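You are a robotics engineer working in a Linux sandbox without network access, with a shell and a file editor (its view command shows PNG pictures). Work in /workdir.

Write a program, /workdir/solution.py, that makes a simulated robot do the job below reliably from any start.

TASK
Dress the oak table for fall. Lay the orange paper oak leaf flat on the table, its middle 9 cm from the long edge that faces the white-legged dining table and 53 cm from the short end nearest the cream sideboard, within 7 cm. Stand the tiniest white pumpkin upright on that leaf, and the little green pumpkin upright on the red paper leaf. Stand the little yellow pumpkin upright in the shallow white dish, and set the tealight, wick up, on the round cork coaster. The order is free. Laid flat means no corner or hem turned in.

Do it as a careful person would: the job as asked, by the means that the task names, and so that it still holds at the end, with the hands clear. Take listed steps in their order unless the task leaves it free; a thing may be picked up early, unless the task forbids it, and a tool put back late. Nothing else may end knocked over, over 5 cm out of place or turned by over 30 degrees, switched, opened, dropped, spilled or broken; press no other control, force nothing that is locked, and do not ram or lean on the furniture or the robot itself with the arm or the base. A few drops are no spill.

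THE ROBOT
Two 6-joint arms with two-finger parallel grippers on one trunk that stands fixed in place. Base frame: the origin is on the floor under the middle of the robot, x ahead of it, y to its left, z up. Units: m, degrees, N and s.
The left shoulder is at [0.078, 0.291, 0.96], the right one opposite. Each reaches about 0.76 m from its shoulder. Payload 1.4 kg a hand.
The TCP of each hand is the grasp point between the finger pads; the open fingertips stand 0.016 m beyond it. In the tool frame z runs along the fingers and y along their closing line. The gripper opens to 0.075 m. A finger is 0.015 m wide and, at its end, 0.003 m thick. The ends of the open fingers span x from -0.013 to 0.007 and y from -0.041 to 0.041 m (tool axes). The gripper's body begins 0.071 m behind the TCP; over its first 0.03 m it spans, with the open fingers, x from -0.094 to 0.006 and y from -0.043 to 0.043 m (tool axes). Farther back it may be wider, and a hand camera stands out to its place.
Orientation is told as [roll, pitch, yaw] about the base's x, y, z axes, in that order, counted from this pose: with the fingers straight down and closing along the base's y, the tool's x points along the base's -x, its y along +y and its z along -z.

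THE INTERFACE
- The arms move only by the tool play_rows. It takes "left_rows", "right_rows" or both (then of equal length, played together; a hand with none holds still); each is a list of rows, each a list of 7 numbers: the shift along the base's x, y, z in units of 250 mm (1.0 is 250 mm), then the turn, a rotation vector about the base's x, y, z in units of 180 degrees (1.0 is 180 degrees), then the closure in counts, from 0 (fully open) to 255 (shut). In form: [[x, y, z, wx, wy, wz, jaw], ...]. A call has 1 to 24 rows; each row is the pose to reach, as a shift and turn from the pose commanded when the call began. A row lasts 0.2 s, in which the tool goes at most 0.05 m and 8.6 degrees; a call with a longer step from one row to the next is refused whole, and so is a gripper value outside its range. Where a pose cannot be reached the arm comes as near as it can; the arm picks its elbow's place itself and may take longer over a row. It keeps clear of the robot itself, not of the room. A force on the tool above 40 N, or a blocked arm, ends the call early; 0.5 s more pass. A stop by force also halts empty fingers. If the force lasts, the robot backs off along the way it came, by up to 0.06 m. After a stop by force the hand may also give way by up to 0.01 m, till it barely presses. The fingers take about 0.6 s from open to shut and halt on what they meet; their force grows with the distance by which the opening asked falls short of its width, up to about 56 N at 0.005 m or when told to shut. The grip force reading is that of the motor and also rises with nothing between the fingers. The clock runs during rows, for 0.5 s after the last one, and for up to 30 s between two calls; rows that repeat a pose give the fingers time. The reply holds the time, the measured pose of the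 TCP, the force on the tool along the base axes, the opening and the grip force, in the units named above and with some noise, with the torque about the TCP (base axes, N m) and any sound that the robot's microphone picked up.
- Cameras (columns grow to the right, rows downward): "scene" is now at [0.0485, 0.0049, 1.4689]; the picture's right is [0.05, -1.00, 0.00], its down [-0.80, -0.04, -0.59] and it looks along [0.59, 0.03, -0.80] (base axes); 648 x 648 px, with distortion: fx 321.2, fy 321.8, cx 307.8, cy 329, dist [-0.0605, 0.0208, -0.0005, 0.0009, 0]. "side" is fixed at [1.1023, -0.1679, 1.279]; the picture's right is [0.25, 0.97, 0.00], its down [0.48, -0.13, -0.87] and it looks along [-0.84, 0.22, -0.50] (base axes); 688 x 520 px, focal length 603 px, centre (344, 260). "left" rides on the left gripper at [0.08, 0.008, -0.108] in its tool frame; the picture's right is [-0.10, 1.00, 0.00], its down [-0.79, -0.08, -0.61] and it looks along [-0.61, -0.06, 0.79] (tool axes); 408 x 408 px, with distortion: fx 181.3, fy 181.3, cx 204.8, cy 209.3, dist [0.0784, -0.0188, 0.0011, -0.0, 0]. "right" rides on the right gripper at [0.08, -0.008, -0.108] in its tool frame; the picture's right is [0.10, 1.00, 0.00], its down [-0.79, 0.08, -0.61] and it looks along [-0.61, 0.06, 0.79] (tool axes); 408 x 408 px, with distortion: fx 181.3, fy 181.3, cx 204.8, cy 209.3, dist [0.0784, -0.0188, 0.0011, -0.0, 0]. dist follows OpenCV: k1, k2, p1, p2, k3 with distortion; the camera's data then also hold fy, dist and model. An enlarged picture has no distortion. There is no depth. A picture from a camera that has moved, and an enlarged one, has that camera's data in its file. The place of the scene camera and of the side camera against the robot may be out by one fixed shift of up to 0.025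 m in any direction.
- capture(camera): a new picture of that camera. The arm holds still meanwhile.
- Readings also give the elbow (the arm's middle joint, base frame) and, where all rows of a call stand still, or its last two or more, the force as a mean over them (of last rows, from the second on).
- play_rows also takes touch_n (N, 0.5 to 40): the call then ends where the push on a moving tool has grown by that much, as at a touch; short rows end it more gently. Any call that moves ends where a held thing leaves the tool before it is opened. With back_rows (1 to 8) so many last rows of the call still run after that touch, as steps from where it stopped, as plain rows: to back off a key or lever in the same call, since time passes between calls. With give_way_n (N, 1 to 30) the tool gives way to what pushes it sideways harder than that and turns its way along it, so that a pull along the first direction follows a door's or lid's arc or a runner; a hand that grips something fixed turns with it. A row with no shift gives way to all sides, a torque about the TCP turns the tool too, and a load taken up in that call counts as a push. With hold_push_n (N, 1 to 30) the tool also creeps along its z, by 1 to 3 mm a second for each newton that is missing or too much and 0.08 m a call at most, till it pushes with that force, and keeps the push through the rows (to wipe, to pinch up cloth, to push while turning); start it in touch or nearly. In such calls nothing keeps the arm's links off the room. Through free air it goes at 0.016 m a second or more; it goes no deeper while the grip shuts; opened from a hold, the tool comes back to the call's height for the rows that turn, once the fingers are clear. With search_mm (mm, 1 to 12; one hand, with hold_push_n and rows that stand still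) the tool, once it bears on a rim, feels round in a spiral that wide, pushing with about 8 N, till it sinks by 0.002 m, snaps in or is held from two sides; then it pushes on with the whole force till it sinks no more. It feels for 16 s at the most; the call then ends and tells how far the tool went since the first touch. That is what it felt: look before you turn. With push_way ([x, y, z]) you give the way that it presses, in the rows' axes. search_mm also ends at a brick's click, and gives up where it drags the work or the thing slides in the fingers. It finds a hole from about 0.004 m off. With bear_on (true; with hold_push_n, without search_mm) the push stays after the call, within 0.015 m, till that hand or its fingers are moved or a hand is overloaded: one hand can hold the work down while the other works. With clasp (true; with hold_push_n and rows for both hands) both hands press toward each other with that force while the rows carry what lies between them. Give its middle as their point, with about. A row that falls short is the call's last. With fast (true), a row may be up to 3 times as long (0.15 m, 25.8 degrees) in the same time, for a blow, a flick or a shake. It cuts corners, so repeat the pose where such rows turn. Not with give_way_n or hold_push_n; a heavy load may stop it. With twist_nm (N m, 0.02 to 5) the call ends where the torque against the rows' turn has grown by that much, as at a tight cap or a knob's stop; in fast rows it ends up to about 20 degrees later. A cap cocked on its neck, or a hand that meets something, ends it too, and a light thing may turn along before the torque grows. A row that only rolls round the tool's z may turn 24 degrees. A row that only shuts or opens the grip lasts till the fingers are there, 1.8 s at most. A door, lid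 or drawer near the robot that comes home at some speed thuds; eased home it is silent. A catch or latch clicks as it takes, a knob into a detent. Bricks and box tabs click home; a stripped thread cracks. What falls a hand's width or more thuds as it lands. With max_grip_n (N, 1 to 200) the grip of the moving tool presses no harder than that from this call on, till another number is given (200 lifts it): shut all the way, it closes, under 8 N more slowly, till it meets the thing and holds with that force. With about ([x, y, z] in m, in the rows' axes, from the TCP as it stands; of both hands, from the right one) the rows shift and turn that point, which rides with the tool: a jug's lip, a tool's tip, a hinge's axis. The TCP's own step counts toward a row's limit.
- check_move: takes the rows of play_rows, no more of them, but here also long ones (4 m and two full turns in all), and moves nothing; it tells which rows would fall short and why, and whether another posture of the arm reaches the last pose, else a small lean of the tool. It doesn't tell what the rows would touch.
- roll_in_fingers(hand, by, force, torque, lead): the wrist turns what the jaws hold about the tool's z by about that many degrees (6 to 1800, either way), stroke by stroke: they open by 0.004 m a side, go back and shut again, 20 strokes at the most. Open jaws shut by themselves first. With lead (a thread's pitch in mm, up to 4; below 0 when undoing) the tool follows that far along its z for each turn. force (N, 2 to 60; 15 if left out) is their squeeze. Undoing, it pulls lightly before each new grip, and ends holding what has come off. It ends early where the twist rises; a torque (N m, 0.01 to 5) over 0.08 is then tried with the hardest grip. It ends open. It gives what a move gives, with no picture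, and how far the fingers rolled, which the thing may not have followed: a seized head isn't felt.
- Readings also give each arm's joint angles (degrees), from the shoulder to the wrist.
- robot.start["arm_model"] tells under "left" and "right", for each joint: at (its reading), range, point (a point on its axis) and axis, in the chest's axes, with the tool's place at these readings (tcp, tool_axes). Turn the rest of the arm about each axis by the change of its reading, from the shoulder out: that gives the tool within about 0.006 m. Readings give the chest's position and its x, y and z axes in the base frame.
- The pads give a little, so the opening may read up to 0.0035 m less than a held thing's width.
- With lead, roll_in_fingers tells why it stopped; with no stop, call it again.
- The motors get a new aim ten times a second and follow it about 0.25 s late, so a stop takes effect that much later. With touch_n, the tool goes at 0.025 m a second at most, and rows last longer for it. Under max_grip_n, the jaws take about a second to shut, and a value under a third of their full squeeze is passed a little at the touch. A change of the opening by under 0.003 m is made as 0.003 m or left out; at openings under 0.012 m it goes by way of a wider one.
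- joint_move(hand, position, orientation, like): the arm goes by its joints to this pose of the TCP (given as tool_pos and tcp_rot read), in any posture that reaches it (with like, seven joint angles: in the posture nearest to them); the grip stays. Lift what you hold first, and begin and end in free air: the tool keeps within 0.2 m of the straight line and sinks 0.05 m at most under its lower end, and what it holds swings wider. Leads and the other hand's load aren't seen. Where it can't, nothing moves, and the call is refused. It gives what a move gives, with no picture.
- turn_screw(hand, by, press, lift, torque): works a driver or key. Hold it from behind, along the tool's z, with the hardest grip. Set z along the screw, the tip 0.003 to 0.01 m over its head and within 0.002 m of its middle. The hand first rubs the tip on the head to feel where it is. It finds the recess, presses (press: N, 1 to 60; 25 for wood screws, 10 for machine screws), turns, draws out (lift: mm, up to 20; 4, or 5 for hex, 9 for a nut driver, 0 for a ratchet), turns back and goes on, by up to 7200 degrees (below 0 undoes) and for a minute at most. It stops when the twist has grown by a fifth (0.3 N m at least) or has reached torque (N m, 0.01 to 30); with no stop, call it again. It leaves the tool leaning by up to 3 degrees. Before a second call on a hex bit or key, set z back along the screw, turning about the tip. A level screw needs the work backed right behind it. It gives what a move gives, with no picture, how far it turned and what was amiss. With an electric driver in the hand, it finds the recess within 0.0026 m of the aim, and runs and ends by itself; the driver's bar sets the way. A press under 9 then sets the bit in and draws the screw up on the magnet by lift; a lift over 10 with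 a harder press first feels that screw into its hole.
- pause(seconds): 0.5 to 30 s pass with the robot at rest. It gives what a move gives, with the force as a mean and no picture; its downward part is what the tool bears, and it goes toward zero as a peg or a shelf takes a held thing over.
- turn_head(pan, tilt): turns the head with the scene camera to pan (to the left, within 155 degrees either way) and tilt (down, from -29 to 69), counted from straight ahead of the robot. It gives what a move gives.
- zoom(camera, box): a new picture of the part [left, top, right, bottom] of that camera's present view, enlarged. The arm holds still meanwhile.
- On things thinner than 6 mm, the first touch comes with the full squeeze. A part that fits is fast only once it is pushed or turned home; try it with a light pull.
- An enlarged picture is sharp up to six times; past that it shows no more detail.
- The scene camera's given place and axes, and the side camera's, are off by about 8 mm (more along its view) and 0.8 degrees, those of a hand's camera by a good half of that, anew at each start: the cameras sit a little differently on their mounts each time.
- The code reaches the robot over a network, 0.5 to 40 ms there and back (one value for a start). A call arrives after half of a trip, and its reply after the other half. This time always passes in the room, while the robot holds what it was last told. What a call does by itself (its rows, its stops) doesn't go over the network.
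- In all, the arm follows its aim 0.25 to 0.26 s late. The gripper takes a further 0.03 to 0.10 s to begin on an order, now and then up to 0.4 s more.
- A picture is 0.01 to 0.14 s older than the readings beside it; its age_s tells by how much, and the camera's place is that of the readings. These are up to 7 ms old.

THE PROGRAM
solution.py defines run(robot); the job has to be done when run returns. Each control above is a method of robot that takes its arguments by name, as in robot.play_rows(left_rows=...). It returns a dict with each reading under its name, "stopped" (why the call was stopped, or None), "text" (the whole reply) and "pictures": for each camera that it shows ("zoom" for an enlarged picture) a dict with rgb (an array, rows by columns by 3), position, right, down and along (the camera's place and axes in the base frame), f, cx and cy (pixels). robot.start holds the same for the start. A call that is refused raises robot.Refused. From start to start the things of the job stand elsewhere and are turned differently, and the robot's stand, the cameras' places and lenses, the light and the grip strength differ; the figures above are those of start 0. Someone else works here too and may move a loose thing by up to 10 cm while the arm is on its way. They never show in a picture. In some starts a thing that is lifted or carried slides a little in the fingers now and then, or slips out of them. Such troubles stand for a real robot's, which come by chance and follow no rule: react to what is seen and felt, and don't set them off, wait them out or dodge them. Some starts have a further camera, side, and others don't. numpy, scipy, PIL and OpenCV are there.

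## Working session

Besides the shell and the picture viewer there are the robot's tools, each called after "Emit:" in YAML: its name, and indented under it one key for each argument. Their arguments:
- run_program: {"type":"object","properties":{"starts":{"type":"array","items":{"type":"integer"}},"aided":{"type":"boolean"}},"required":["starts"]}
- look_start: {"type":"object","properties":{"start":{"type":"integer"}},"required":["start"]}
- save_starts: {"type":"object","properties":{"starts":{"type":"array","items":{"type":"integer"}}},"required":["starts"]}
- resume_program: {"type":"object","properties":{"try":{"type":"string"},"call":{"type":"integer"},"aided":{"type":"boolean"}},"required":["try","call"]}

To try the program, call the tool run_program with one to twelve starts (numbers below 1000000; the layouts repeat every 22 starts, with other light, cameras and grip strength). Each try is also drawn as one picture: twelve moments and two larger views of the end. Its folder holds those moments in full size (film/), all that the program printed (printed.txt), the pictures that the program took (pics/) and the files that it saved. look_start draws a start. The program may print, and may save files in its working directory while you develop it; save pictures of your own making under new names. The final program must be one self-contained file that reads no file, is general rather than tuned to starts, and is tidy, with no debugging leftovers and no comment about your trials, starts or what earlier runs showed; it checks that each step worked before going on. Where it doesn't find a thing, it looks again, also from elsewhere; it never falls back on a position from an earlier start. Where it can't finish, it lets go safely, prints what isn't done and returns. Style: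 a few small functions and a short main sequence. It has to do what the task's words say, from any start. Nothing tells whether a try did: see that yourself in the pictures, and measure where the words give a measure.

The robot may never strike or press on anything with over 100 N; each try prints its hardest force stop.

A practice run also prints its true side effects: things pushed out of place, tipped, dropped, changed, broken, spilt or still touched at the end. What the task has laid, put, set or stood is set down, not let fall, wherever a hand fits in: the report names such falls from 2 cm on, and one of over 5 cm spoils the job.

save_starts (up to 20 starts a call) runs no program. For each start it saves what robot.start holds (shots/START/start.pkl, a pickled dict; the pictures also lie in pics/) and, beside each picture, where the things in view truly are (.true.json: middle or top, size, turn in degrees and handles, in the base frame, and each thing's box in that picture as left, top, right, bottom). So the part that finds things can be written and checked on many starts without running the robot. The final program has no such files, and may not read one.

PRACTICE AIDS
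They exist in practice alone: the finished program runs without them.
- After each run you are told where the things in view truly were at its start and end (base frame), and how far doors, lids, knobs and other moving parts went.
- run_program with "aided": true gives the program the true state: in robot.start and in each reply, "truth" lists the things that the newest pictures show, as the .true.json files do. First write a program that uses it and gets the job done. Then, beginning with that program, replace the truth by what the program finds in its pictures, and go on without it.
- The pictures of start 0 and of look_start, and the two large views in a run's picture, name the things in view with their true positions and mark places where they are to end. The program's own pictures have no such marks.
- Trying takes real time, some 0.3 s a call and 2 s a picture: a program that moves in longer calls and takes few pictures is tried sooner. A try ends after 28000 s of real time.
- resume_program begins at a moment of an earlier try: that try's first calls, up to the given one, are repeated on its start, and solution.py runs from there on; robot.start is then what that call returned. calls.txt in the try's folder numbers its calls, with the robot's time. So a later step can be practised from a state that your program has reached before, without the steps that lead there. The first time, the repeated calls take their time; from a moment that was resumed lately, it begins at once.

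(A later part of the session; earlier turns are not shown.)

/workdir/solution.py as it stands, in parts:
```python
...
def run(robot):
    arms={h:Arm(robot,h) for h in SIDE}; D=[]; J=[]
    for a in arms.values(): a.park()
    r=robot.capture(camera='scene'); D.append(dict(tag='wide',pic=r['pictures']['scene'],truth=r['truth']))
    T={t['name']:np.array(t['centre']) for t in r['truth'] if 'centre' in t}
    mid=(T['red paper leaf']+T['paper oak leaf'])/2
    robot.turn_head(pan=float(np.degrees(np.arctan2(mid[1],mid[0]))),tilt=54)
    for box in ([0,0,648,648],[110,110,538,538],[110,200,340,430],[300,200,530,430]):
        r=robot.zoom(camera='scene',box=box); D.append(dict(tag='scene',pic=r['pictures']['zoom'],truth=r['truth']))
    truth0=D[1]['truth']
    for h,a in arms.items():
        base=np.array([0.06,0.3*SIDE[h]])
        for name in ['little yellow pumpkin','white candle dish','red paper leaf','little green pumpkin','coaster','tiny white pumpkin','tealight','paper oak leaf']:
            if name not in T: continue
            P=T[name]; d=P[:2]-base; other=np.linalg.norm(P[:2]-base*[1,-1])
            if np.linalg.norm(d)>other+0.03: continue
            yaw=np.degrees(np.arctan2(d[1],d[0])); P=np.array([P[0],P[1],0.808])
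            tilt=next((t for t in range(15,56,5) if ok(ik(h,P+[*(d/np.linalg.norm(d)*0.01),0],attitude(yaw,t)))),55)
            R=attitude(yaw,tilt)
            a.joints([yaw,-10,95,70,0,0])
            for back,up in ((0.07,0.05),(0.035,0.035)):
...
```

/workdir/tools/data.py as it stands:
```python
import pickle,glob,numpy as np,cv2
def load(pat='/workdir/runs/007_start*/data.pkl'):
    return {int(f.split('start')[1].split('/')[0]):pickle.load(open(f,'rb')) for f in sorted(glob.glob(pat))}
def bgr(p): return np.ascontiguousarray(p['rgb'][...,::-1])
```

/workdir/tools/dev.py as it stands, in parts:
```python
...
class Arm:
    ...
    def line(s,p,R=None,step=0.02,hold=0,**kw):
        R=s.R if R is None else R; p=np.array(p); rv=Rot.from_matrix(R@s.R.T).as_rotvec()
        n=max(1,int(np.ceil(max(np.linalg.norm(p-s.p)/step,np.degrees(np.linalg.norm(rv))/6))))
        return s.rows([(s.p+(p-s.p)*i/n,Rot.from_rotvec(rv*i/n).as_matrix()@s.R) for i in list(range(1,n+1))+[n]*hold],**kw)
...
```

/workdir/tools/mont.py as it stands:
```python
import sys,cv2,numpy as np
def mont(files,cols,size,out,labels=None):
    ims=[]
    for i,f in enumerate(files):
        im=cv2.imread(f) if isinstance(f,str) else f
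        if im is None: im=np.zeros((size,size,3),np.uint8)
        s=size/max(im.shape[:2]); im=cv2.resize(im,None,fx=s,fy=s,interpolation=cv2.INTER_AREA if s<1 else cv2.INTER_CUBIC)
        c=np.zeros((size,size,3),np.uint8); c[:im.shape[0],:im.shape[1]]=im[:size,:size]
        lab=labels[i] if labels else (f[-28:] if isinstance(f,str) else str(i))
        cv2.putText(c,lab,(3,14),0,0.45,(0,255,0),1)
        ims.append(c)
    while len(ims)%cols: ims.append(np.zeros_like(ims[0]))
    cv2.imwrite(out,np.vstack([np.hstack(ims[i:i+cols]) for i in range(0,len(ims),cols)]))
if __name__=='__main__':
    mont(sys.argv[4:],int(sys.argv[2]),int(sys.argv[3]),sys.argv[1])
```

View /workdir/view/a.png

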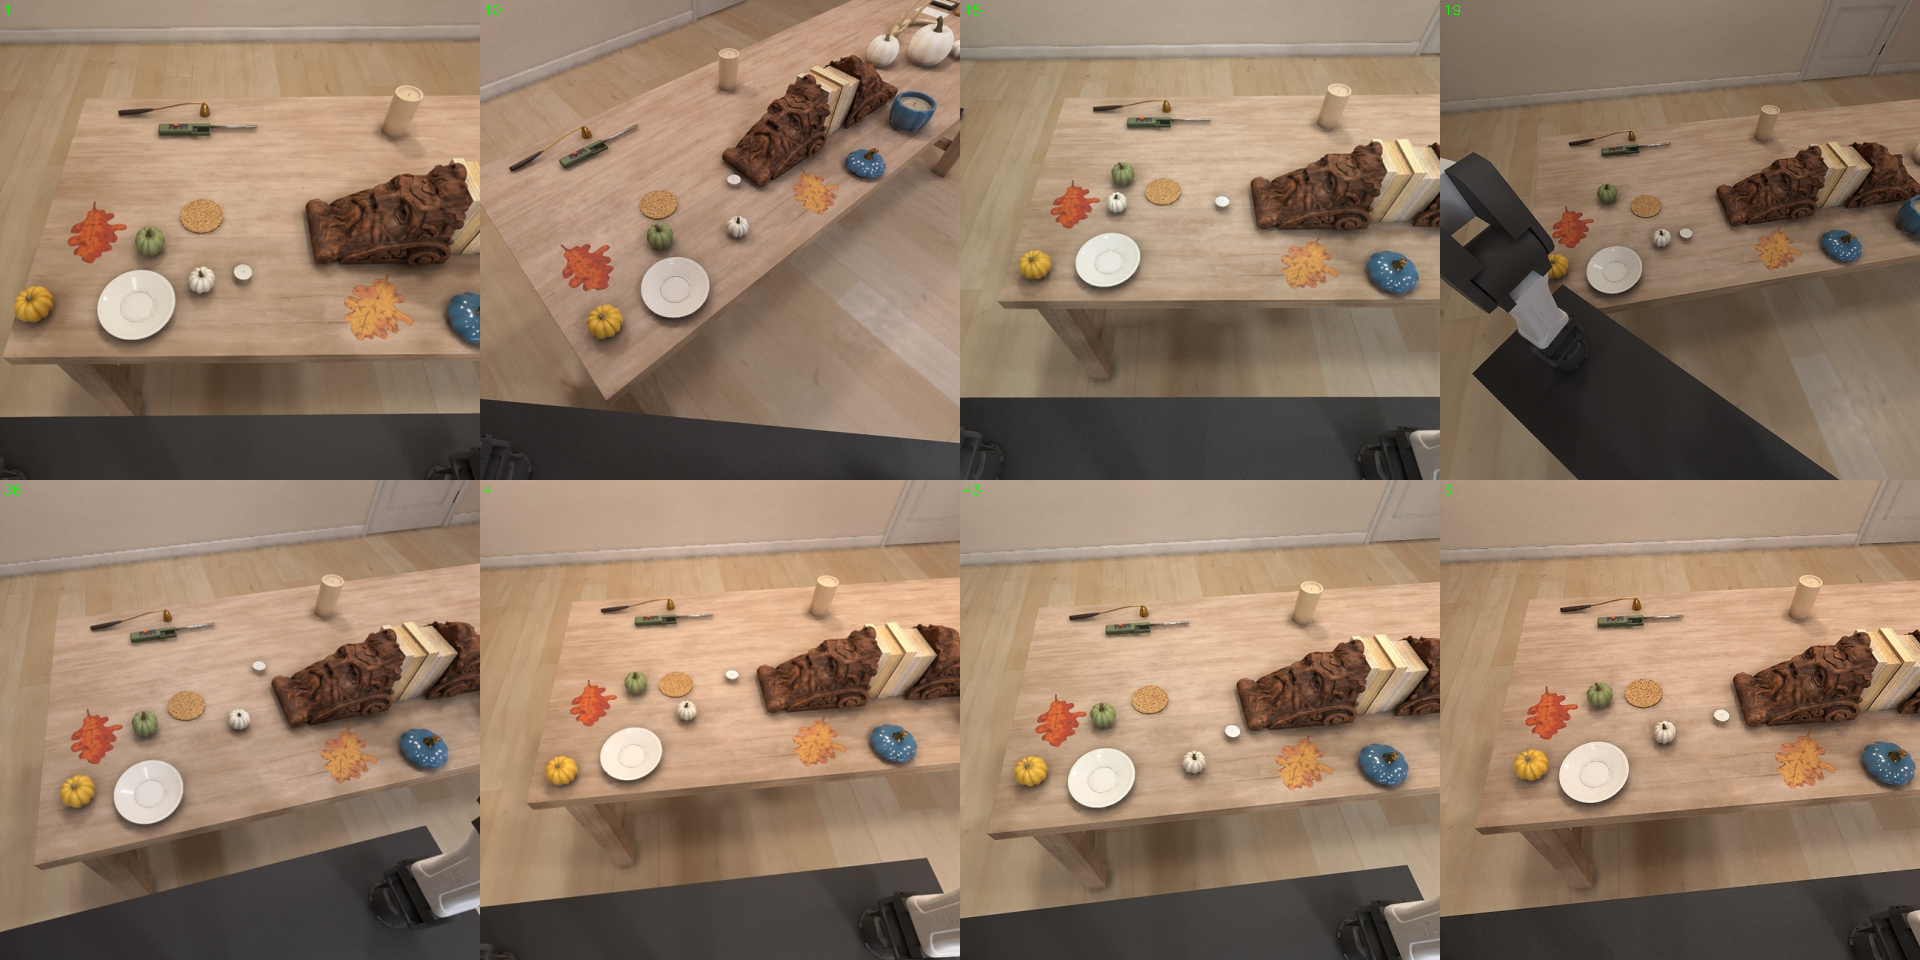

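View /workdir/view/b.png

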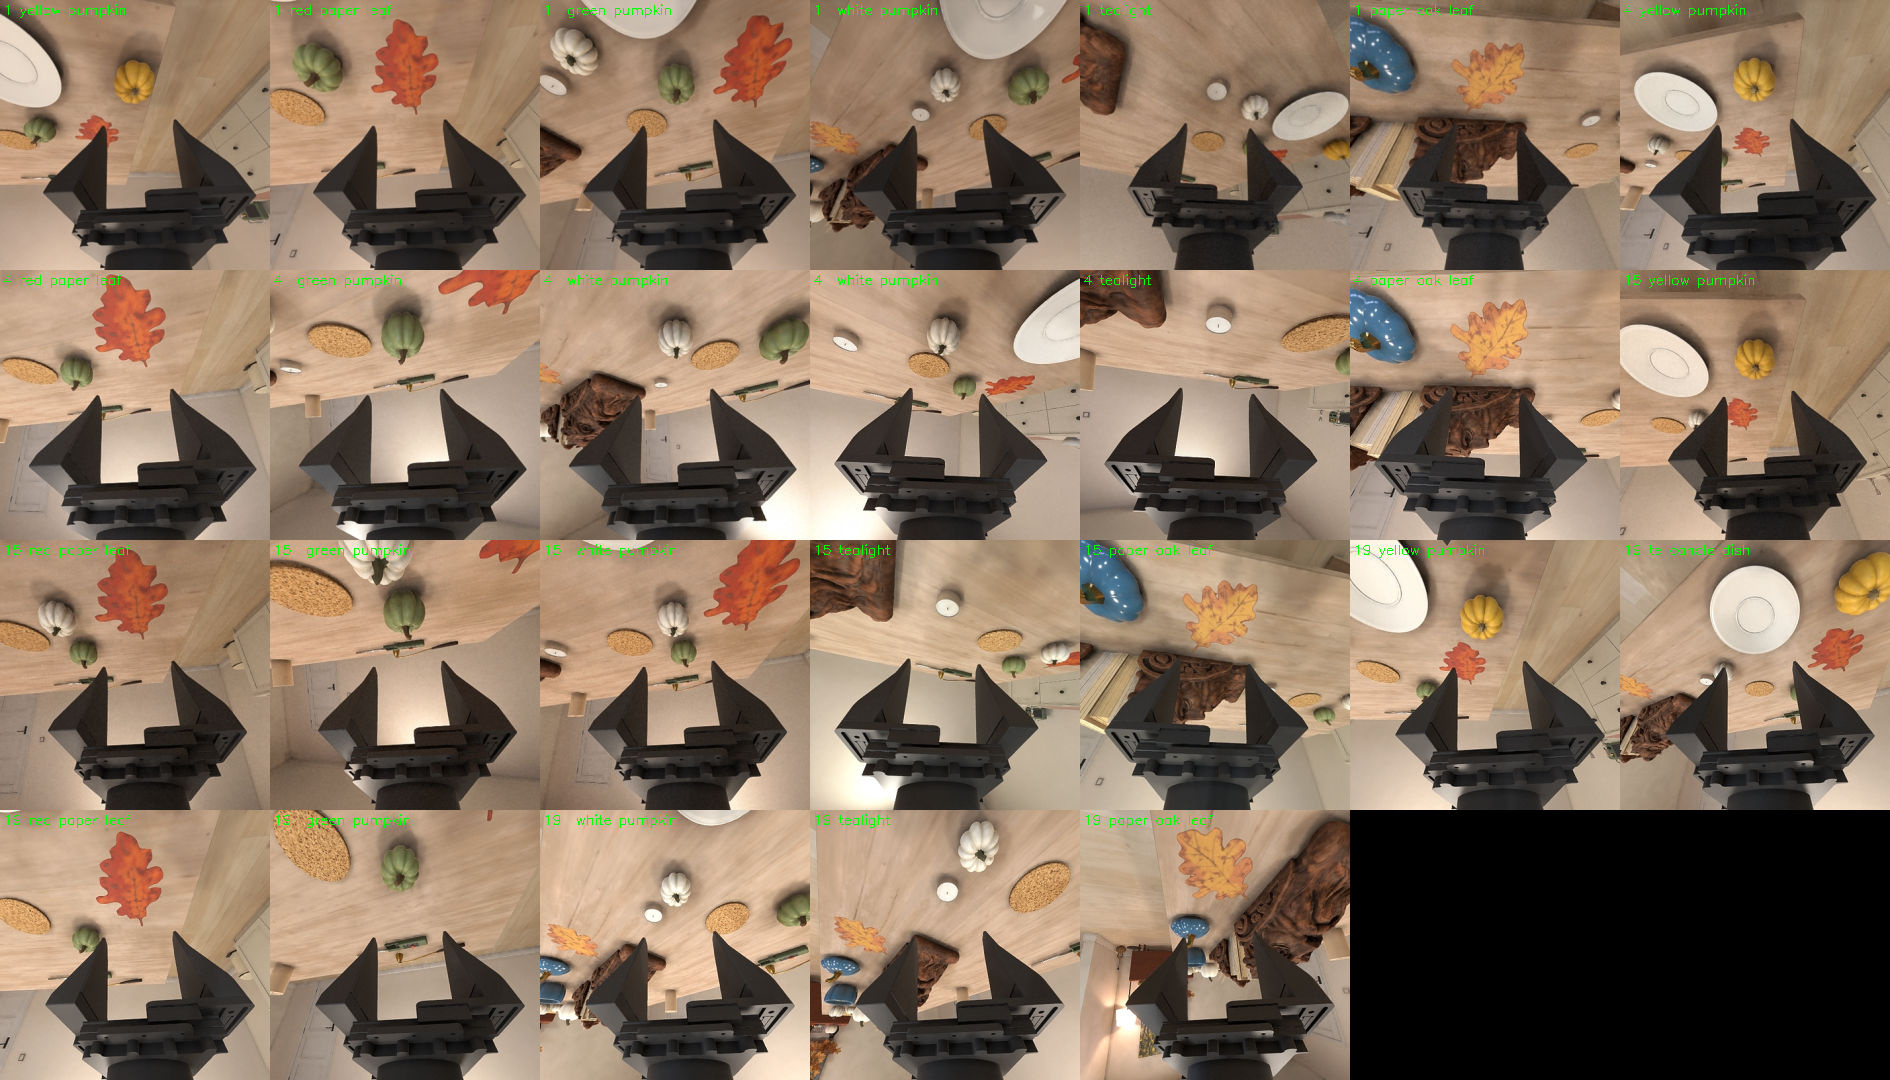

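```bash
cd /workdir/tools; python3 -c "import matplotlib" ; cat > col.py <<'E'
from data import *
from mont import mont
def rays(p):
    h,w=p['rgb'].shape[:2]; u,v=np.meshgrid(np.arange(w),np.arange(h))
    return ((u-p['cx'])/p['f'])[...,None]*p['right']+((v-p['cy'])/p['f'])[...,None]*p['down']+p['along']
def feat(p,around,rad):
    d=rays(p); t=(0.78-p['position'][2])/np.minimum(d[...,2],-1e-3); X=p['position'][:2]+t[...,None]*d[...,:2]
    im=cv2.GaussianBlur(p['rgb'].astype(np.float32),(0,0),0.7)+4; L=np.log(im)
    F=np.dstack([L[...,0]-L[...,1],L[...,1]-L[...,2],L.mean(2)])
    m=(np.linalg.norm(X-around,axis=2)<rad)&(p['rgb'].max(2)>60)
    ref=np.median(F[m],0)
    return F-ref,ref
if __name__=='__main__':
    A=load(); rows=[]
    for s,d in A.items():
        e=d['D'][2];F,ref=feat(e['pic'],np.array([0.65,0.1]),0.3); print(s,ref.round(3))
        if s in (1,10,19,4):
            rows+= [cv2.applyColorMap(np.clip(128+F[...,0]*600,0,255).astype(np.uint8),cv2.COLORMAP_TURBO),cv2.applyColorMap(np.clip(128+F[...,1]*400,0,255).astype(np.uint8),cv2.COLORMAP_TURBO)]
    mont(rows,4,480,'../view/a.png')
    # class stats
    S={}
    for s,d in A.items():
        for e in d['D'][2:]:
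            T={t['name']:t for t in e['truth'] if 'centre' in t}
            F,ref=feat(e['pic'],np.array([0.65,0.1]) if 'hand' not in e else np.array(T[e['tag']]['centre'][:2]) if e['tag'] in T else e['pose'][0][:2],0.3)
            for n,t in T.items():
                if 'box' not in t or ('hand' in e and n!=e['tag']): continue
                l,tp,r,b=t['box']; 
                if min(r-l,b-tp)<15: continue
                m=np.zeros(F.shape[:2],np.uint8); cv2.ellipse(m,((l+r)//2,(tp+b)//2),(int((r-l)*.3),int((b-tp)*.3)),0,0,360,1,-1)
                S.setdefault(n,[]).append(np.percentile(F[m>0],[15,50,85],axis=0))
    np.set_printoptions(precision=2,suppress=True)
    for n,v in S.items():
        v=np.array(v); print(f'{n:28s}',len(v),'med range',np.percentile(v[:,1],[2,50,98],axis=0).T.tolist().__repr__()[:0],*[np.percentile(v[:,1,i],[3,50,97]) for i in range(3)],'within',np.median(v[:,2]-v[:,0],0))
E
python3 col.py
```

```text
1 [0.181 0.192 5.071]
10 [0.195 0.152 5.03 ]
15 [0.139 0.164 5.098]
19 [0.185 0.192 4.586]
36 [0.176 0.16  5.045]
4 [0.209 0.205 5.142]
43 [0.172 0.185 5.152]
6 [0.203 0.201 5.083]Traceback (most recent call last):
  File "<string>", line 1, in <module>
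    import matplotlib
ModuleNotFoundError: No module named 'matplotlib'
```

View /workdir/view/a.png

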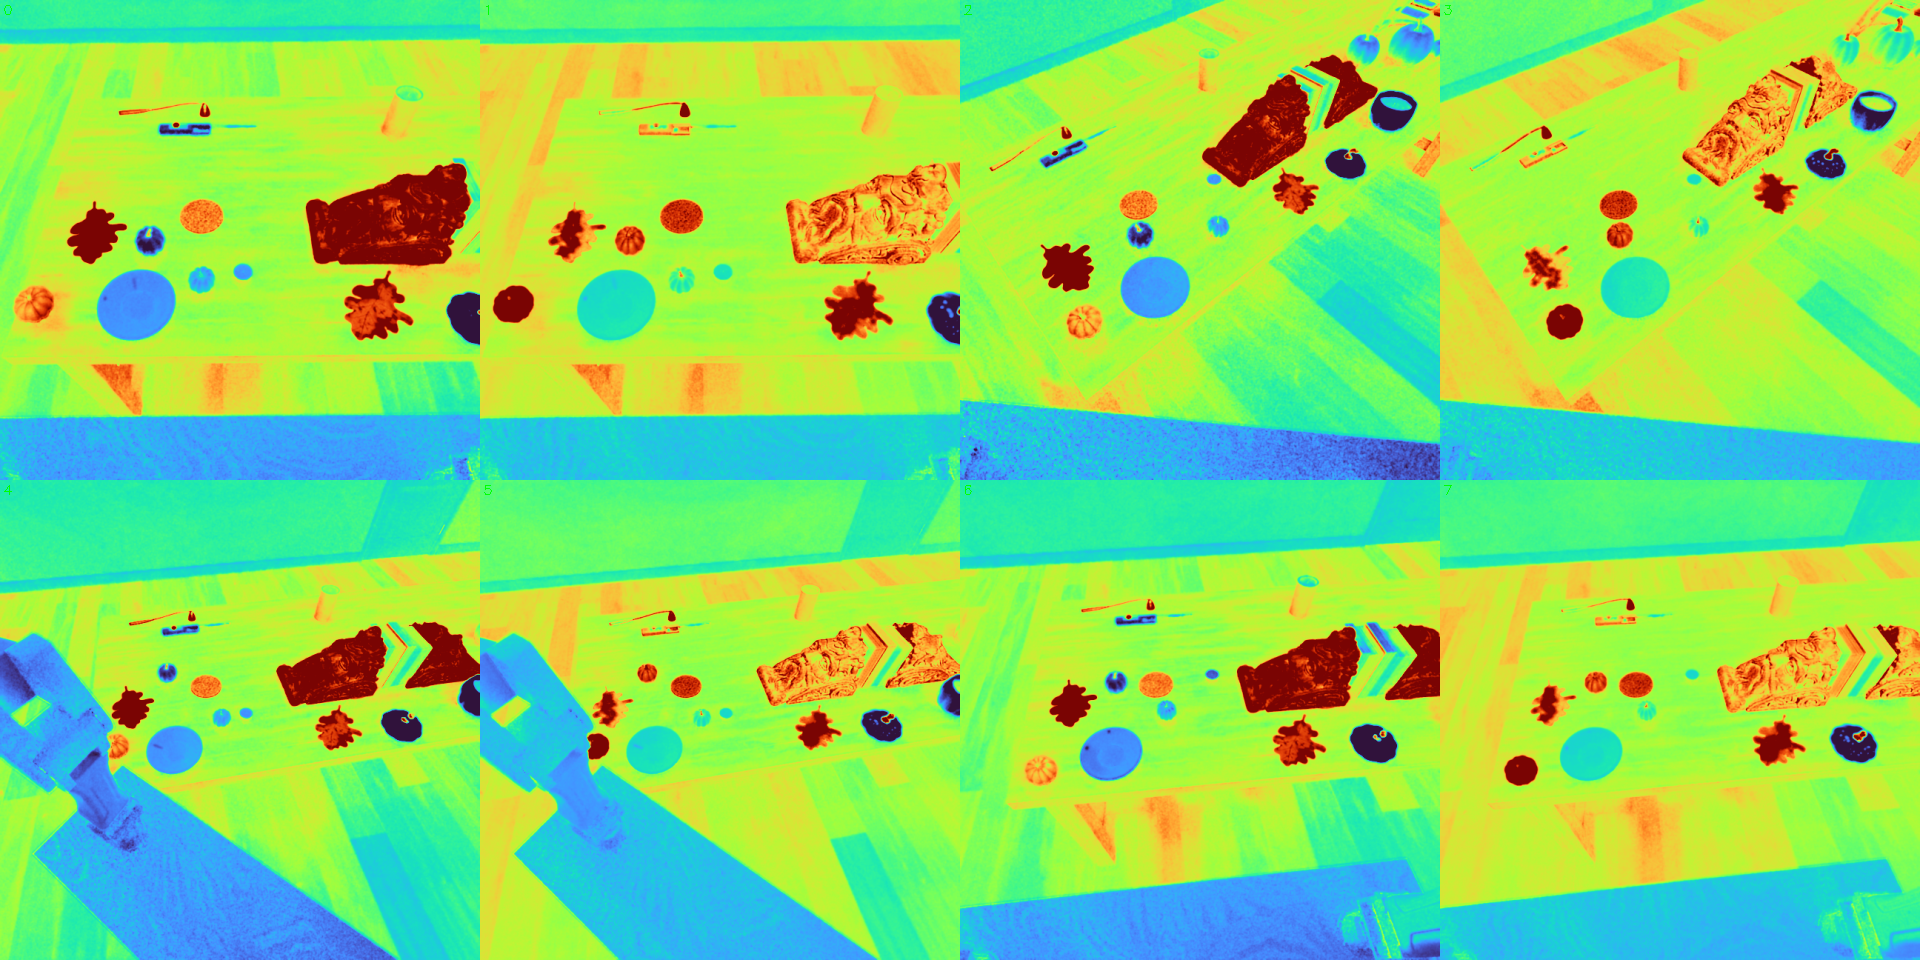

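```bash
cd /workdir/tools; cat > col2.py <<'E'
from col import *
def proj(p,X):
    d=np.array(X)-p['position']; z=d@p['along']; return np.array([p['cx']+p['f']*(d@p['right'])/z,p['cy']+p['f']*(d@p['down'])/z]),z
A=load(); S={}; PX={}
for s,d in A.items():
    for e in d['D'][2:]:
        if 'hand' in e and e['full']: continue
        T={t['name']:t for t in e['truth'] if 'centre' in t}; p=e['pic']
        if 'hand' in e and e['tag'] not in T: continue
        F,ref=feat(p,np.array([0.65,0.1]) if 'hand' not in e else np.array(T[e['tag']]['centre'][:2]),0.3 if 'hand' not in e else 0.15)
        fg=((np.hypot(F[...,0],F[...,1]*.8)>0.085)&(F[...,2]>-1.1)).astype(np.uint8)
        fg=cv2.morphologyEx(fg,cv2.MORPH_OPEN,np.ones((5,5),np.uint8))
        n,lab,st,cen=cv2.connectedComponentsWithStats(fg)
        for nm,t in T.items():
            if 'hand' in e and nm!=e['tag']: continue
            uv,z=proj(p,t['centre'])
            if not(20<uv[0]<fg.shape[1]-20 and 20<uv[1]<fg.shape[0]-20): continue
            k=[i for i in range(1,n) if st[i,4]>150]
            if not k: continue
            i=min(k,key=lambda i:np.linalg.norm(cen[i]-uv))
            if np.linalg.norm(cen[i]-uv)*z/p['f']>0.03: continue
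            m=cv2.erode((lab==i).astype(np.uint8),np.ones((3,3),np.uint8))>0
            S.setdefault((nm,'hand' in e),[]).append(np.percentile(F[m],[10,50,90],axis=0))
            PX.setdefault(nm,[]).append(F[m][np.random.randint(m.sum(),size=300)])
np.set_printoptions(precision=2,suppress=True)
for n,v in sorted(S.items()):
    v=np.array(v); print(f'{n[0][-16:]:16s}',int(n[1]),len(v),*[np.percentile(v[:,1,i],[0,50,100]) for i in range(3)],'p10',np.median(v[:,0],0),'p90',np.median(v[:,2],0))
im=np.full((900,1400,3),255,np.uint8)
cols={'tealight':(200,0,200),'tiny white pumpkin':(120,120,120),'white candle dish':(255,200,0),'coaster':(30,60,120),'paper oak leaf':(0,140,255),'red paper leaf':(0,0,220),'little green pumpkin':(0,160,0),'little yellow pumpkin':(0,210,210),'brown carved bookend':(0,0,0)}
for g in np.arange(-0.4,1.3,0.1):
    cv2.line(im,(int(250+g*500),0),(int(250+g*500),900),(225,225,225)); cv2.line(im,(0,int(740-g*500)),(1400,int(740-g*500)),(225,225,225)); cv2.putText(im,f'{g:.1f}',(int(240+g*500),890),0,.4,0);cv2.putText(im,f'{g:.1f}',(0,int(744-g*500)),0,.4,0)
for n,v in PX.items():
    if n in cols:
        for a,b,l in np.vstack(v)[::3]:
            cv2.circle(im,(int(250+a*500),int(740-b*500)),1,cols[n],-1); cv2.circle(im,(int(1250+l*250),int(740-b*500)),1,cols[n],-1)
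cv2.imwrite('../view/a.png',im)
E
python3 col2.py
```

```text
blue pumpkin lid 0 2 [-0.51 -0.49 -0.47] [-0.36 -0.35 -0.35] [-0.62 -0.55 -0.48] p10 [-0.56 -0.4  -0.78] p90 [-0.28 -0.26 -0.32]
le green pumpkin 0 16 [-0.19 -0.18 -0.18] [0.22 0.23 0.27] [-0.47 -0.35 -0.18] p10 [-0.21  0.18 -0.68] p90 [-0.11  0.28 -0.15]
le green pumpkin 1 12 [-0.19 -0.18 -0.17] [0.21 0.22 0.25] [-0.5  -0.42 -0.31] p10 [-0.21  0.16 -0.76] p90 [-0.09  0.28 -0.14]
e yellow pumpkin 0 13 [0.09 0.09 0.11] [0.68 0.72 0.76] [-0.37 -0.27 -0.22] p10 [ 0.06  0.41 -0.52] p90 [ 0.12  0.84 -0.09]
e yellow pumpkin 1 16 [0.08 0.09 0.11] [0.69 0.71 0.74] [-0.34 -0.19 -0.16] p10 [ 0.06  0.45 -0.49] p90 [0.13 0.82 0.05]
paper oak leaf   0 14 [0.17 0.18 0.2 ] [0.32 0.33 0.34] [-0.31 -0.18  0.09] p10 [ 0.15  0.18 -0.31] p90 [ 0.26  0.42 -0.11]
paper oak leaf   1 7 [0.15 0.17 0.17] [0.29 0.3  0.32] [-0.06 -0.05 -0.01] p10 [ 0.13  0.15 -0.21] p90 [0.25 0.4  0.02]
red paper leaf   0 16 [0.51 0.55 0.58] [0.17 0.21 0.23] [-0.57 -0.48 -0.28] p10 [ 0.46  0.1  -0.57] p90 [ 0.65  0.38 -0.38]
red paper leaf   1 16 [0.49 0.51 0.53] [0.11 0.14 0.17] [-0.42 -0.34 -0.24] p10 [ 0.43  0.03 -0.45] p90 [ 0.59  0.31 -0.26]
tealight         0 19 [-0.17 -0.13 -0.12] [-0.13 -0.12 -0.1 ] [0.26 0.32 0.59] p10 [-0.14 -0.12  0.28] p90 [-0.12 -0.11  0.34]
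tealight         1 7 [-0.16 -0.14 -0.11] [-0.13 -0.13 -0.11] [0.26 0.33 0.5 ] p10 [-0.15 -0.14  0.27] p90 [-0.13 -0.12  0.35]
ny white pumpkin 0 19 [-0.13 -0.11 -0.1 ] [-0.09 -0.08 -0.06] [0.11 0.22 0.47] p10 [-0.13 -0.1  -0.02] p90 [-0.09 -0.05  0.33]
ny white pumpkin 1 19 [-0.12 -0.11 -0.09] [-0.09 -0.08 -0.07] [0.06 0.18 0.3 ] p10 [-0.13 -0.11 -0.07] p90 [-0.09 -0.04  0.35]
hite candle dish 0 2 [-0.13 -0.12 -0.12] [-0.11 -0.11 -0.1 ] [0.26 0.4  0.55] p10 [-0.13 -0.12  0.31] p90 [-0.11 -0.09  0.44]
hite candle dish 1 1 [-0.1 -0.1 -0.1] [-0.09 -0.09 -0.09] [0.26 0.26 0.26] p10 [-0.11 -0.1   0.16] p90 [-0.1  -0.08  0.28]
```

View /workdir/view/a.png

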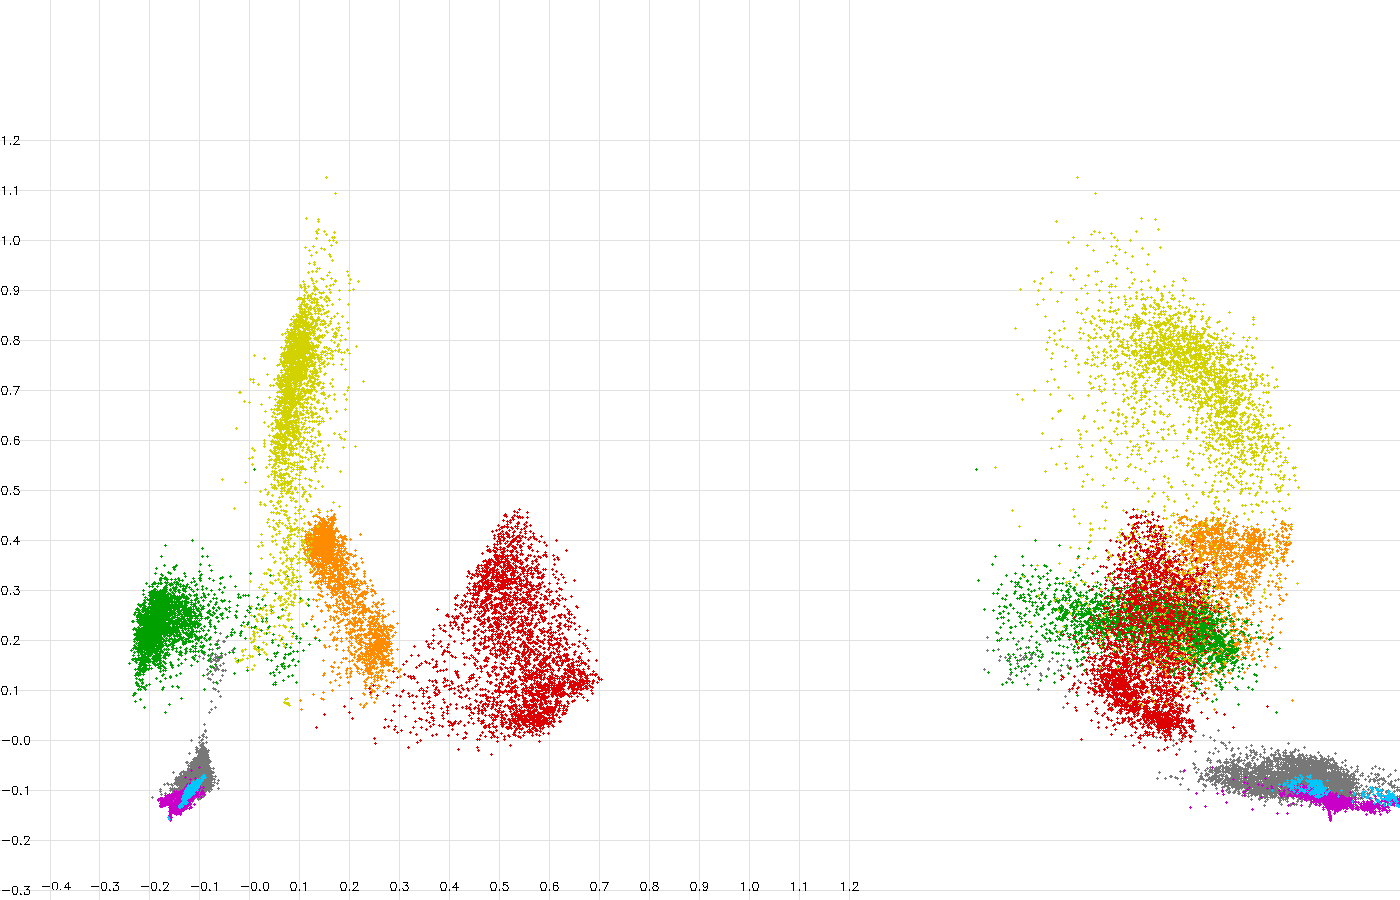

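```bash
cd /workdir/tools; cat > vis.py <<'E'
import numpy as np, cv2
from collections import namedtuple
from scipy.optimize import least_squares
from scipy import ndimage
TABLE=0.78
Kind=namedtuple('Kind','colour radius depth level height')
KINDS={'yellow':Kind('yellow',0.0335,0.0275,0.027,0.062),
 'green':Kind('green',0.0315,0.027,0.026,0.066),
 'white':Kind('white',0.026,0.021,0.021,0.052),
 'tealight':Kind('white',0.0185,0.001,0.015,0.017),
 'dish':Kind('white',0.0745,0.002,0.019,0.02),
 'coaster':Kind('cork',0.05,0.003,0.004,0.006),
 'oak':Kind('orange',0.065,0,0,0),'red':Kind('red',0.065,0,0,0)}
COLOURS={
 'white':(lambda a,b,l:(a+0.6*b<-0.075)&(b<0.04)&(a>-0.3)&(l>-0.6),(-0.12,-0.09),0.09),
 'green':(lambda a,b,l:(a-0.5*b<-0.13)&(b>0.05)&(l>-1.3),(-0.18,0.23),0.12),
 'yellow':(lambda a,b,l:(b>0.25)&(a<0.12+0.15*b)&(a>-0.05),(0.09,0.72),0.22),
 'cork':(lambda a,b,l:(b+0.5*a>0.16)&(a>-0.02)&(a<0.28)&(l>-0.8),(0.08,0.28),0.08),
 'orange':(lambda a,b,l:(a+0.5*b>0.18)&(a<0.34)&(l>-0.6),(0.2,0.29),0.1),
 'red':(lambda a,b,l:(a>0.3)&(l>-0.8),(0.54,0.18),0.18)}
def disc(n): return cv2.getStructuringElement(cv2.MORPH_ELLIPSE,(n,n))
class View:
    def __init__(s,pic,around,radius,shift=0):
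        s.eye=pic['position']+shift; s.axes=np.array([pic['right'],pic['down'],pic['along']]); s.f=pic['f']; s.c=np.array([pic['cx'],pic['cy']])
        s.rgb=pic['rgb']
        log=np.log(cv2.GaussianBlur(pic['rgb'].astype(np.float32),(0,0),0.8)+4)
        tone=np.dstack([log[...,0]-log[...,1],log[...,1]-log[...,2],log.mean(2)])
        px=np.indices(tone.shape[:2])[::-1].transpose(1,2,0)
        near=np.linalg.norm(s.on_plane(px)[...,:2]-around[:2],axis=2)<radius
        wood=near&(tone[...,0]>0.08)&(tone[...,0]<0.3)&(tone[...,1]>0.06)&(tone[...,1]<0.35)&(tone[...,2]>4.1)
        s.wood=np.median(tone[wood],0)
        s.tone=tone-s.wood
        s.blind=cv2.dilate((s.tone[...,2]<-0.9).astype(np.uint8)&(s.tone[...,1]<0),disc(7))
        s.blind[[0,1,-2,-1]]=1; s.blind[:,[0,1,-2,-1]]=1
    def rays(s,px):
        d=np.concatenate([(px-s.c)/s.f,np.ones_like(px[...,:1])],-1)@s.axes
        return d/np.linalg.norm(d,axis=-1,keepdims=True)
    def on_plane(s,px,z=TABLE):
        d=s.rays(px); return s.eye+d*((z-s.eye[2])/np.minimum(d[...,2:],-1e-3))
    def project(s,X):
        d=(X-s.eye)@s.axes.T; return s.c+s.f*d[...,:2]/d[...,2:]
    def patches(s,colour):
        rule,typ,tol=COLOURS[colour]
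        m=cv2.morphologyEx(rule(*s.tone.transpose(2,0,1)).astype(np.uint8),cv2.MORPH_OPEN,disc(3))
        n,lab,st,_=cv2.connectedComponentsWithStats(m)
        for i in range(1,n):
            if st[i,4]>40:
                p=lab==i
                if np.linalg.norm(np.median(s.tone[p][:,:2],0)-typ)<tol: yield p
def miss(eye,rays,P,k):
    sc=np.array([1,1,k.radius/k.depth]); d=rays*sc; d/=np.linalg.norm(d,axis=1,keepdims=True)
    return np.linalg.norm(np.cross((P-eye)*sc,d),axis=1)-k.radius
def rounds(v,name,zsig):
    k=KINDS[name]; out=[]; z0=TABLE+k.level
    for p in v.patches(k.colour):
        p=ndimage.binary_fill_holes(cv2.morphologyEx(p.astype(np.uint8),cv2.MORPH_CLOSE,disc(5))).astype(np.uint8)
        edge=max(cv2.findContours(p,cv2.RETR_EXTERNAL,cv2.CHAIN_APPROX_NONE)[0],key=len)[:,0]
        edge=edge[v.blind[edge[:,1],edge[:,0]]==0]
        if len(edge)<20: continue
        dist=cv2.distanceTransform(np.pad(p,1),cv2.DIST_L2,5)[1:-1,1:-1]
        for _ in range(3):
            _,rho,_,c=cv2.minMaxLoc(dist)
            if rho<4: break
            cv2.circle(dist,c,int(rho*1.3),0,-1)
            ray=v.rays(np.array(c,float)); minor=np.hypot(k.radius*ray[2],k.depth*np.hypot(*ray[:2]))
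            P=v.eye+ray*v.f*minor/rho/(ray@v.axes[2])**1.5
            if abs(P[2]-z0)>0.03+0.3*(v.eye[2]-z0): continue
            if zsig<0.002: P=v.on_plane(np.array(c,float),z0)
            R=v.rays(edge.astype(float)); tol=0.06*k.radius
            for gate in (0.5,0.2):
                r=R[abs(miss(v.eye,R,P,k))<gate*k.radius]
                if len(r)<15: break
                P=least_squares(lambda P:np.r_[miss(v.eye,r,P,k)/tol,np.full(10,(P[2]-z0)/zsig*0.3)],P,loss='soft_l1',x_scale=0.01).x
            on=edge[abs(miss(v.eye,R,P,k))<1.6*tol]-v.project(P)
            cover=len(set((np.degrees(np.arctan2(on[:,1],on[:,0]))//15).tolist()))/24
            out.append((cover,P,edge[abs(miss(v.eye,R,P,k))<3*tol]))
    return sorted(out,key=lambda o:-o[0])
def leaves(v,name):
    out=[]
    for p in v.patches(KINDS[name].colour):
        edge=max(cv2.findContours(p.astype(np.uint8),cv2.RETR_EXTERNAL,cv2.CHAIN_APPROX_NONE)[0],key=len)[:,0]
        X=v.on_plane(edge.astype(float))[:,:2].astype(np.float32); m=cv2.moments(X)
        if 0.003<m['m00']<0.016: out.append((m['m00'],np.array([m['m10']/m['m00'],m['m01']/m['m00'],TABLE]),edge))
    return sorted(out,key=lambda o:-o[0])
E
cat >> data.py <<'E'
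import json
NAMES={'little yellow pumpkin':'yellow','little green pumpkin':'green','tiny white pumpkin':'white','tealight':'tealight','white candle dish':'dish','candle dish':'dish','coaster':'coaster','paper oak leaf':'oak','red paper leaf':'red','table edge near the pumpkin candle':'goal'}
def truths(s,live=()):
    T={}
    for th in [json.load(open(f))['things'] for f in glob.glob(f'/workdir/shots/{s%22}/pics/*.true.json')]+[live]:
        for t in th:
            if t['name'] in NAMES: T[NAMES[t['name']]]=np.array(t.get('centre',t.get('top')))
    return T
E
cat > t1.py <<'E'
from data import *; from vis import *; import time
np.set_printoptions(precision=1,suppress=True,linewidth=200)
for s,d in load().items():
    e=d['D'][2]; T=truths(s,e['truth']); t=time.time()
    v=View(e['pic'],np.array([0.65,0.1]),0.3); o=[]
    for n in KINDS:
        c=leaves(v,n) if n in('oak','red') else rounds(v,n,0.001)
        o.append(f"{n[:3]} {((c[0][1]-T[n])[:2]*1000).round(0)} "+'/'.join(f'{x[0]:.2f}' if x[0]>.1 else f'{x[0]*1e4:.0f}' for x in c[:2]) if c else n+' NONE')
    print(s,' | '.join(o),round(time.time()-t,1))
E
python3 t1.py
```

```text
1 yel [ 15. -17.] 1.00 | gre [ 15. -10.] 1.00 | whi [17. -8.] 1.00 | tea [18. -7.] 1.00/0.54 | dis [ 18. -10.] 1.00 | coa [17. -8.] 1.00 | oak [19. -1.] 107 | red [ 14. -12.] 100 0.5
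10 yel [-10. -15.] 1.00 | gre [-12. -16.] 1.00 | whi [-10. -16.] 0.83/0.50 | tea [-10. -15.] 0.88/0.33 | dis [ -9. -13.] 0.79/0.71 | coa [-11. -16.] 1.00 | oak [-13. -15.] 108 | red [-11. -19.] 98 1.3
15 yel [ 16. -12.] 1.00 | gre [10. -8.] 0.96 | whi [12. -7.] 1.00 | tea [14. -0.] 1.00/0.58 | dis [18. -5.] 1.00 | coa [14. -4.] 1.00 | oak [15.  6.] 105 | red [ 11. -10.] 95 0.9
19 yellow NONE | gre [1. 2.] 0.96 | whi [5. 5.] 1.00/0.62 | tea [5. 7.] 1.00/0.33 | dis [6. 5.] 1.00/0.79 | coa [3. 5.] 1.00 | oak [3. 8.] 106/71 | red [2. 2.] 100 1.1
36 yel [ 1. -3.] 1.00 | gre [ 3. -0.] 1.00 | whi [ 7. -2.] 0.96 | tea [8. 2.] 1.00/0.62 | dis [ 4. -2.] 1.00/0.38 | coa [6. 1.] 1.00 | oak [9. 1.] 108 | red [0. 0.] 101 0.8
4 yel [-15.  -3.] 1.00 | gre [-19.   3.] 1.00 | whi [-13.   5.] 0.92/0.38 | tea [-14.   8.] 1.00/0.58 | dis [-12.   2.] 1.00 | coa [-16.   6.] 1.00 | oak [-10.  11.] 105 | red [-21.   0.] 94 0.8
43 yel [-21.   2.] 1.00 | gre [-26.   8.] 0.96 | whi [-18.  14.] 0.83/0 | tea [-20.  19.] 1.00/0.42 | dis [-16.   9.] 1.00 | coa [-25.  13.] 1.00 | oak [-17.  26.] 102 | red [-28.   4.] 94 0.7
6 yel [ -6. -17.] 1.00 | gre [ -5. -21.] 1.00 | whi [ -5. -24.] 1.00/0.50 | tea [ -8. -26.] 1.00/0.50 | dis [ -7. -18.] 1.00/0.21 | coa [ -6. -23.] 1.00 | oak [-13. -26.] 114 | red [ -4. -17.] 106 1.0
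```

```bash
cd /workdir/tools; cat > t2.py <<'E'
from data import *; from vis import *; from k import *; from mont import mont
np.set_printoptions(precision=1,suppress=True,linewidth=200)
def tips(pic,p,R,width):
    ax=np.array([pic['right'],pic['down'],pic['along']]); c=np.array([pic['cx'],pic['cy']]); f=pic['f']
    g=cv2.GaussianBlur(pic['rgb'].astype(np.float32),(0,0),0.6).mean(2); out=[]
    X=np.array([p+R@[0.004,sg*(width/2+0.0015),0.016] for sg in (-1,1)]); D=(X-pic['position'])@ax.T; U=c+f*D[:,:2]/D[:,2:]
    for u in U:
        w=int(f*0.11); l,t=int(u[0]-w),int(u[1]-w); crop=g[max(t,0):t+2*w+w,max(l,0):l+2*w]
        thr=(np.percentile(crop,3)+np.percentile(crop[:w//2],50))/2
        n,lab,st,_=cv2.connectedComponentsWithStats(cv2.morphologyEx((crop<thr).astype(np.uint8),cv2.MORPH_OPEN,disc(3)))
        i=1+np.argmax(st[1:,4]); ys,xs=np.nonzero(lab==i); top=ys<=ys.min()+1
        out.append([xs[top].mean()+max(l,0),ys.min()+max(t,0)])
    out=np.array(out); n=(out-c)/f; n0=(U-c)/f
    z=D[:,2].mean()*np.linalg.norm(n0[0]-n0[1])/np.linalg.norm(n[0]-n[1])
    mid=np.r_[n.mean(0),1]*z; mid0=np.r_[n0.mean(0),1]*D[:,2].mean()
    roll=np.degrees(np.arctan2(*(n[1]-n[0])[::-1])-np.arctan2(*(n0[1]-n0[0])[::-1]))
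    return out,U,(mid0-mid)@ax,roll
if __name__=='__main__':
  ims=[]
  for s,d in load().items():
    for h in SIDE:
        o=[]
        for e in d['D']:
            if e.get('hand')==h and not e['full']:
                p,R=e['pose']; px,U,sh,roll=tips(e['pic'],p,R,e['width']); o.append([*(R.T@sh*1000),roll])
                if len(o)==1:
                    im=bgr(e['pic']).copy()
                    for a,b in zip(px,U): cv2.circle(im,tuple(a.astype(int)),2,(0,0,255),-1); cv2.circle(im,tuple(b.astype(int)),2,(0,255,0),-1)
                    ims.append(im[180:,60:350]); ep=R.T@(e['pic']['position']-p)*1000
        o=np.array(o); print(s,h,len(o),np.median(o,0),'spread',np.median(abs(o-np.median(o,0)),0),abs(o-np.median(o,0)).max(0),'eye',ep,e['pic']['f'])
  mont(ims[:8],4,400,'../view/a.png')
E
python3 t2.py
```

```text
1 left 8 [-6.2 -4.1  5.2 -0.2] spread [0.2 0.2 0.2 0. ] [0.5 0.6 0.6 0.1] eye [  80.6    8.2 -108.4] 345.9
1 right 2 [-2.   1.9 -1.4 -0.4] spread [8.1 5.2 5.  0.1] [8.1 5.2 5.  0.1] eye [  78.7   -7.8 -107.8] 345.9
10 left 8 [-2.  -0.8  3.4  0.3] spread [0.3 0.1 0.3 0.2] [20.4  3.1 13.1 21.2] eye [  79.1    8.  -107.9] 345.9
10 right 3 [-16.2   6.8  20.4   2.5] spread [1.4 0.2 2.7 2.6] [ 3.5  0.3 16.8  6. ] eye [  80.4   -8.3 -108.8] 345.9
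15 left 7 [-2.  -2.5  1.7 -0.4] spread [0.3 0.1 0.1 0. ] [0.8 0.4 0.3 0. ] eye [  80.4    6.7 -108.2] 345.9
15 right 2 [-8.4  5.1  5.1  2. ] spread [4.4 4.6 3.3 2. ] [4.4 4.6 3.3 2. ] eye [  78.9   -6.  -108. ] 345.9
19 left 12 [-4.  -3.9  5.  -0.5] spread [0.6 0.6 1.1 0.1] [18.2  5.8 29.4  9.7] eye [  81.     8.  -108.1] 345.9
numpy/_core/fromnumeric.py:3860: RuntimeWarning: Mean of empty slice.
  return _methods._mean(a, axis=axis, dtype=dtype,
numpy/_core/_methods.py:144: RuntimeWarning: invalid value encountered in scalar divide
  ret = ret.dtype.type(ret / rcount)
Traceback (most recent call last):
  File "/workdir/tools/t2.py", line 30, in <module>
    o=np.array(o); print(s,h,len(o),np.median(o,0),'spread',np.median(abs(o-np.median(o,0)),0),abs(o-np.median(o,0)).max(0),'eye',ep,e['pic']['f'])
                                                                                               ~~~~~~~~~~~~~~~~~~~~~~~~~^^^
ValueError: zero-size array to reduction operation maximum which has no identity
```

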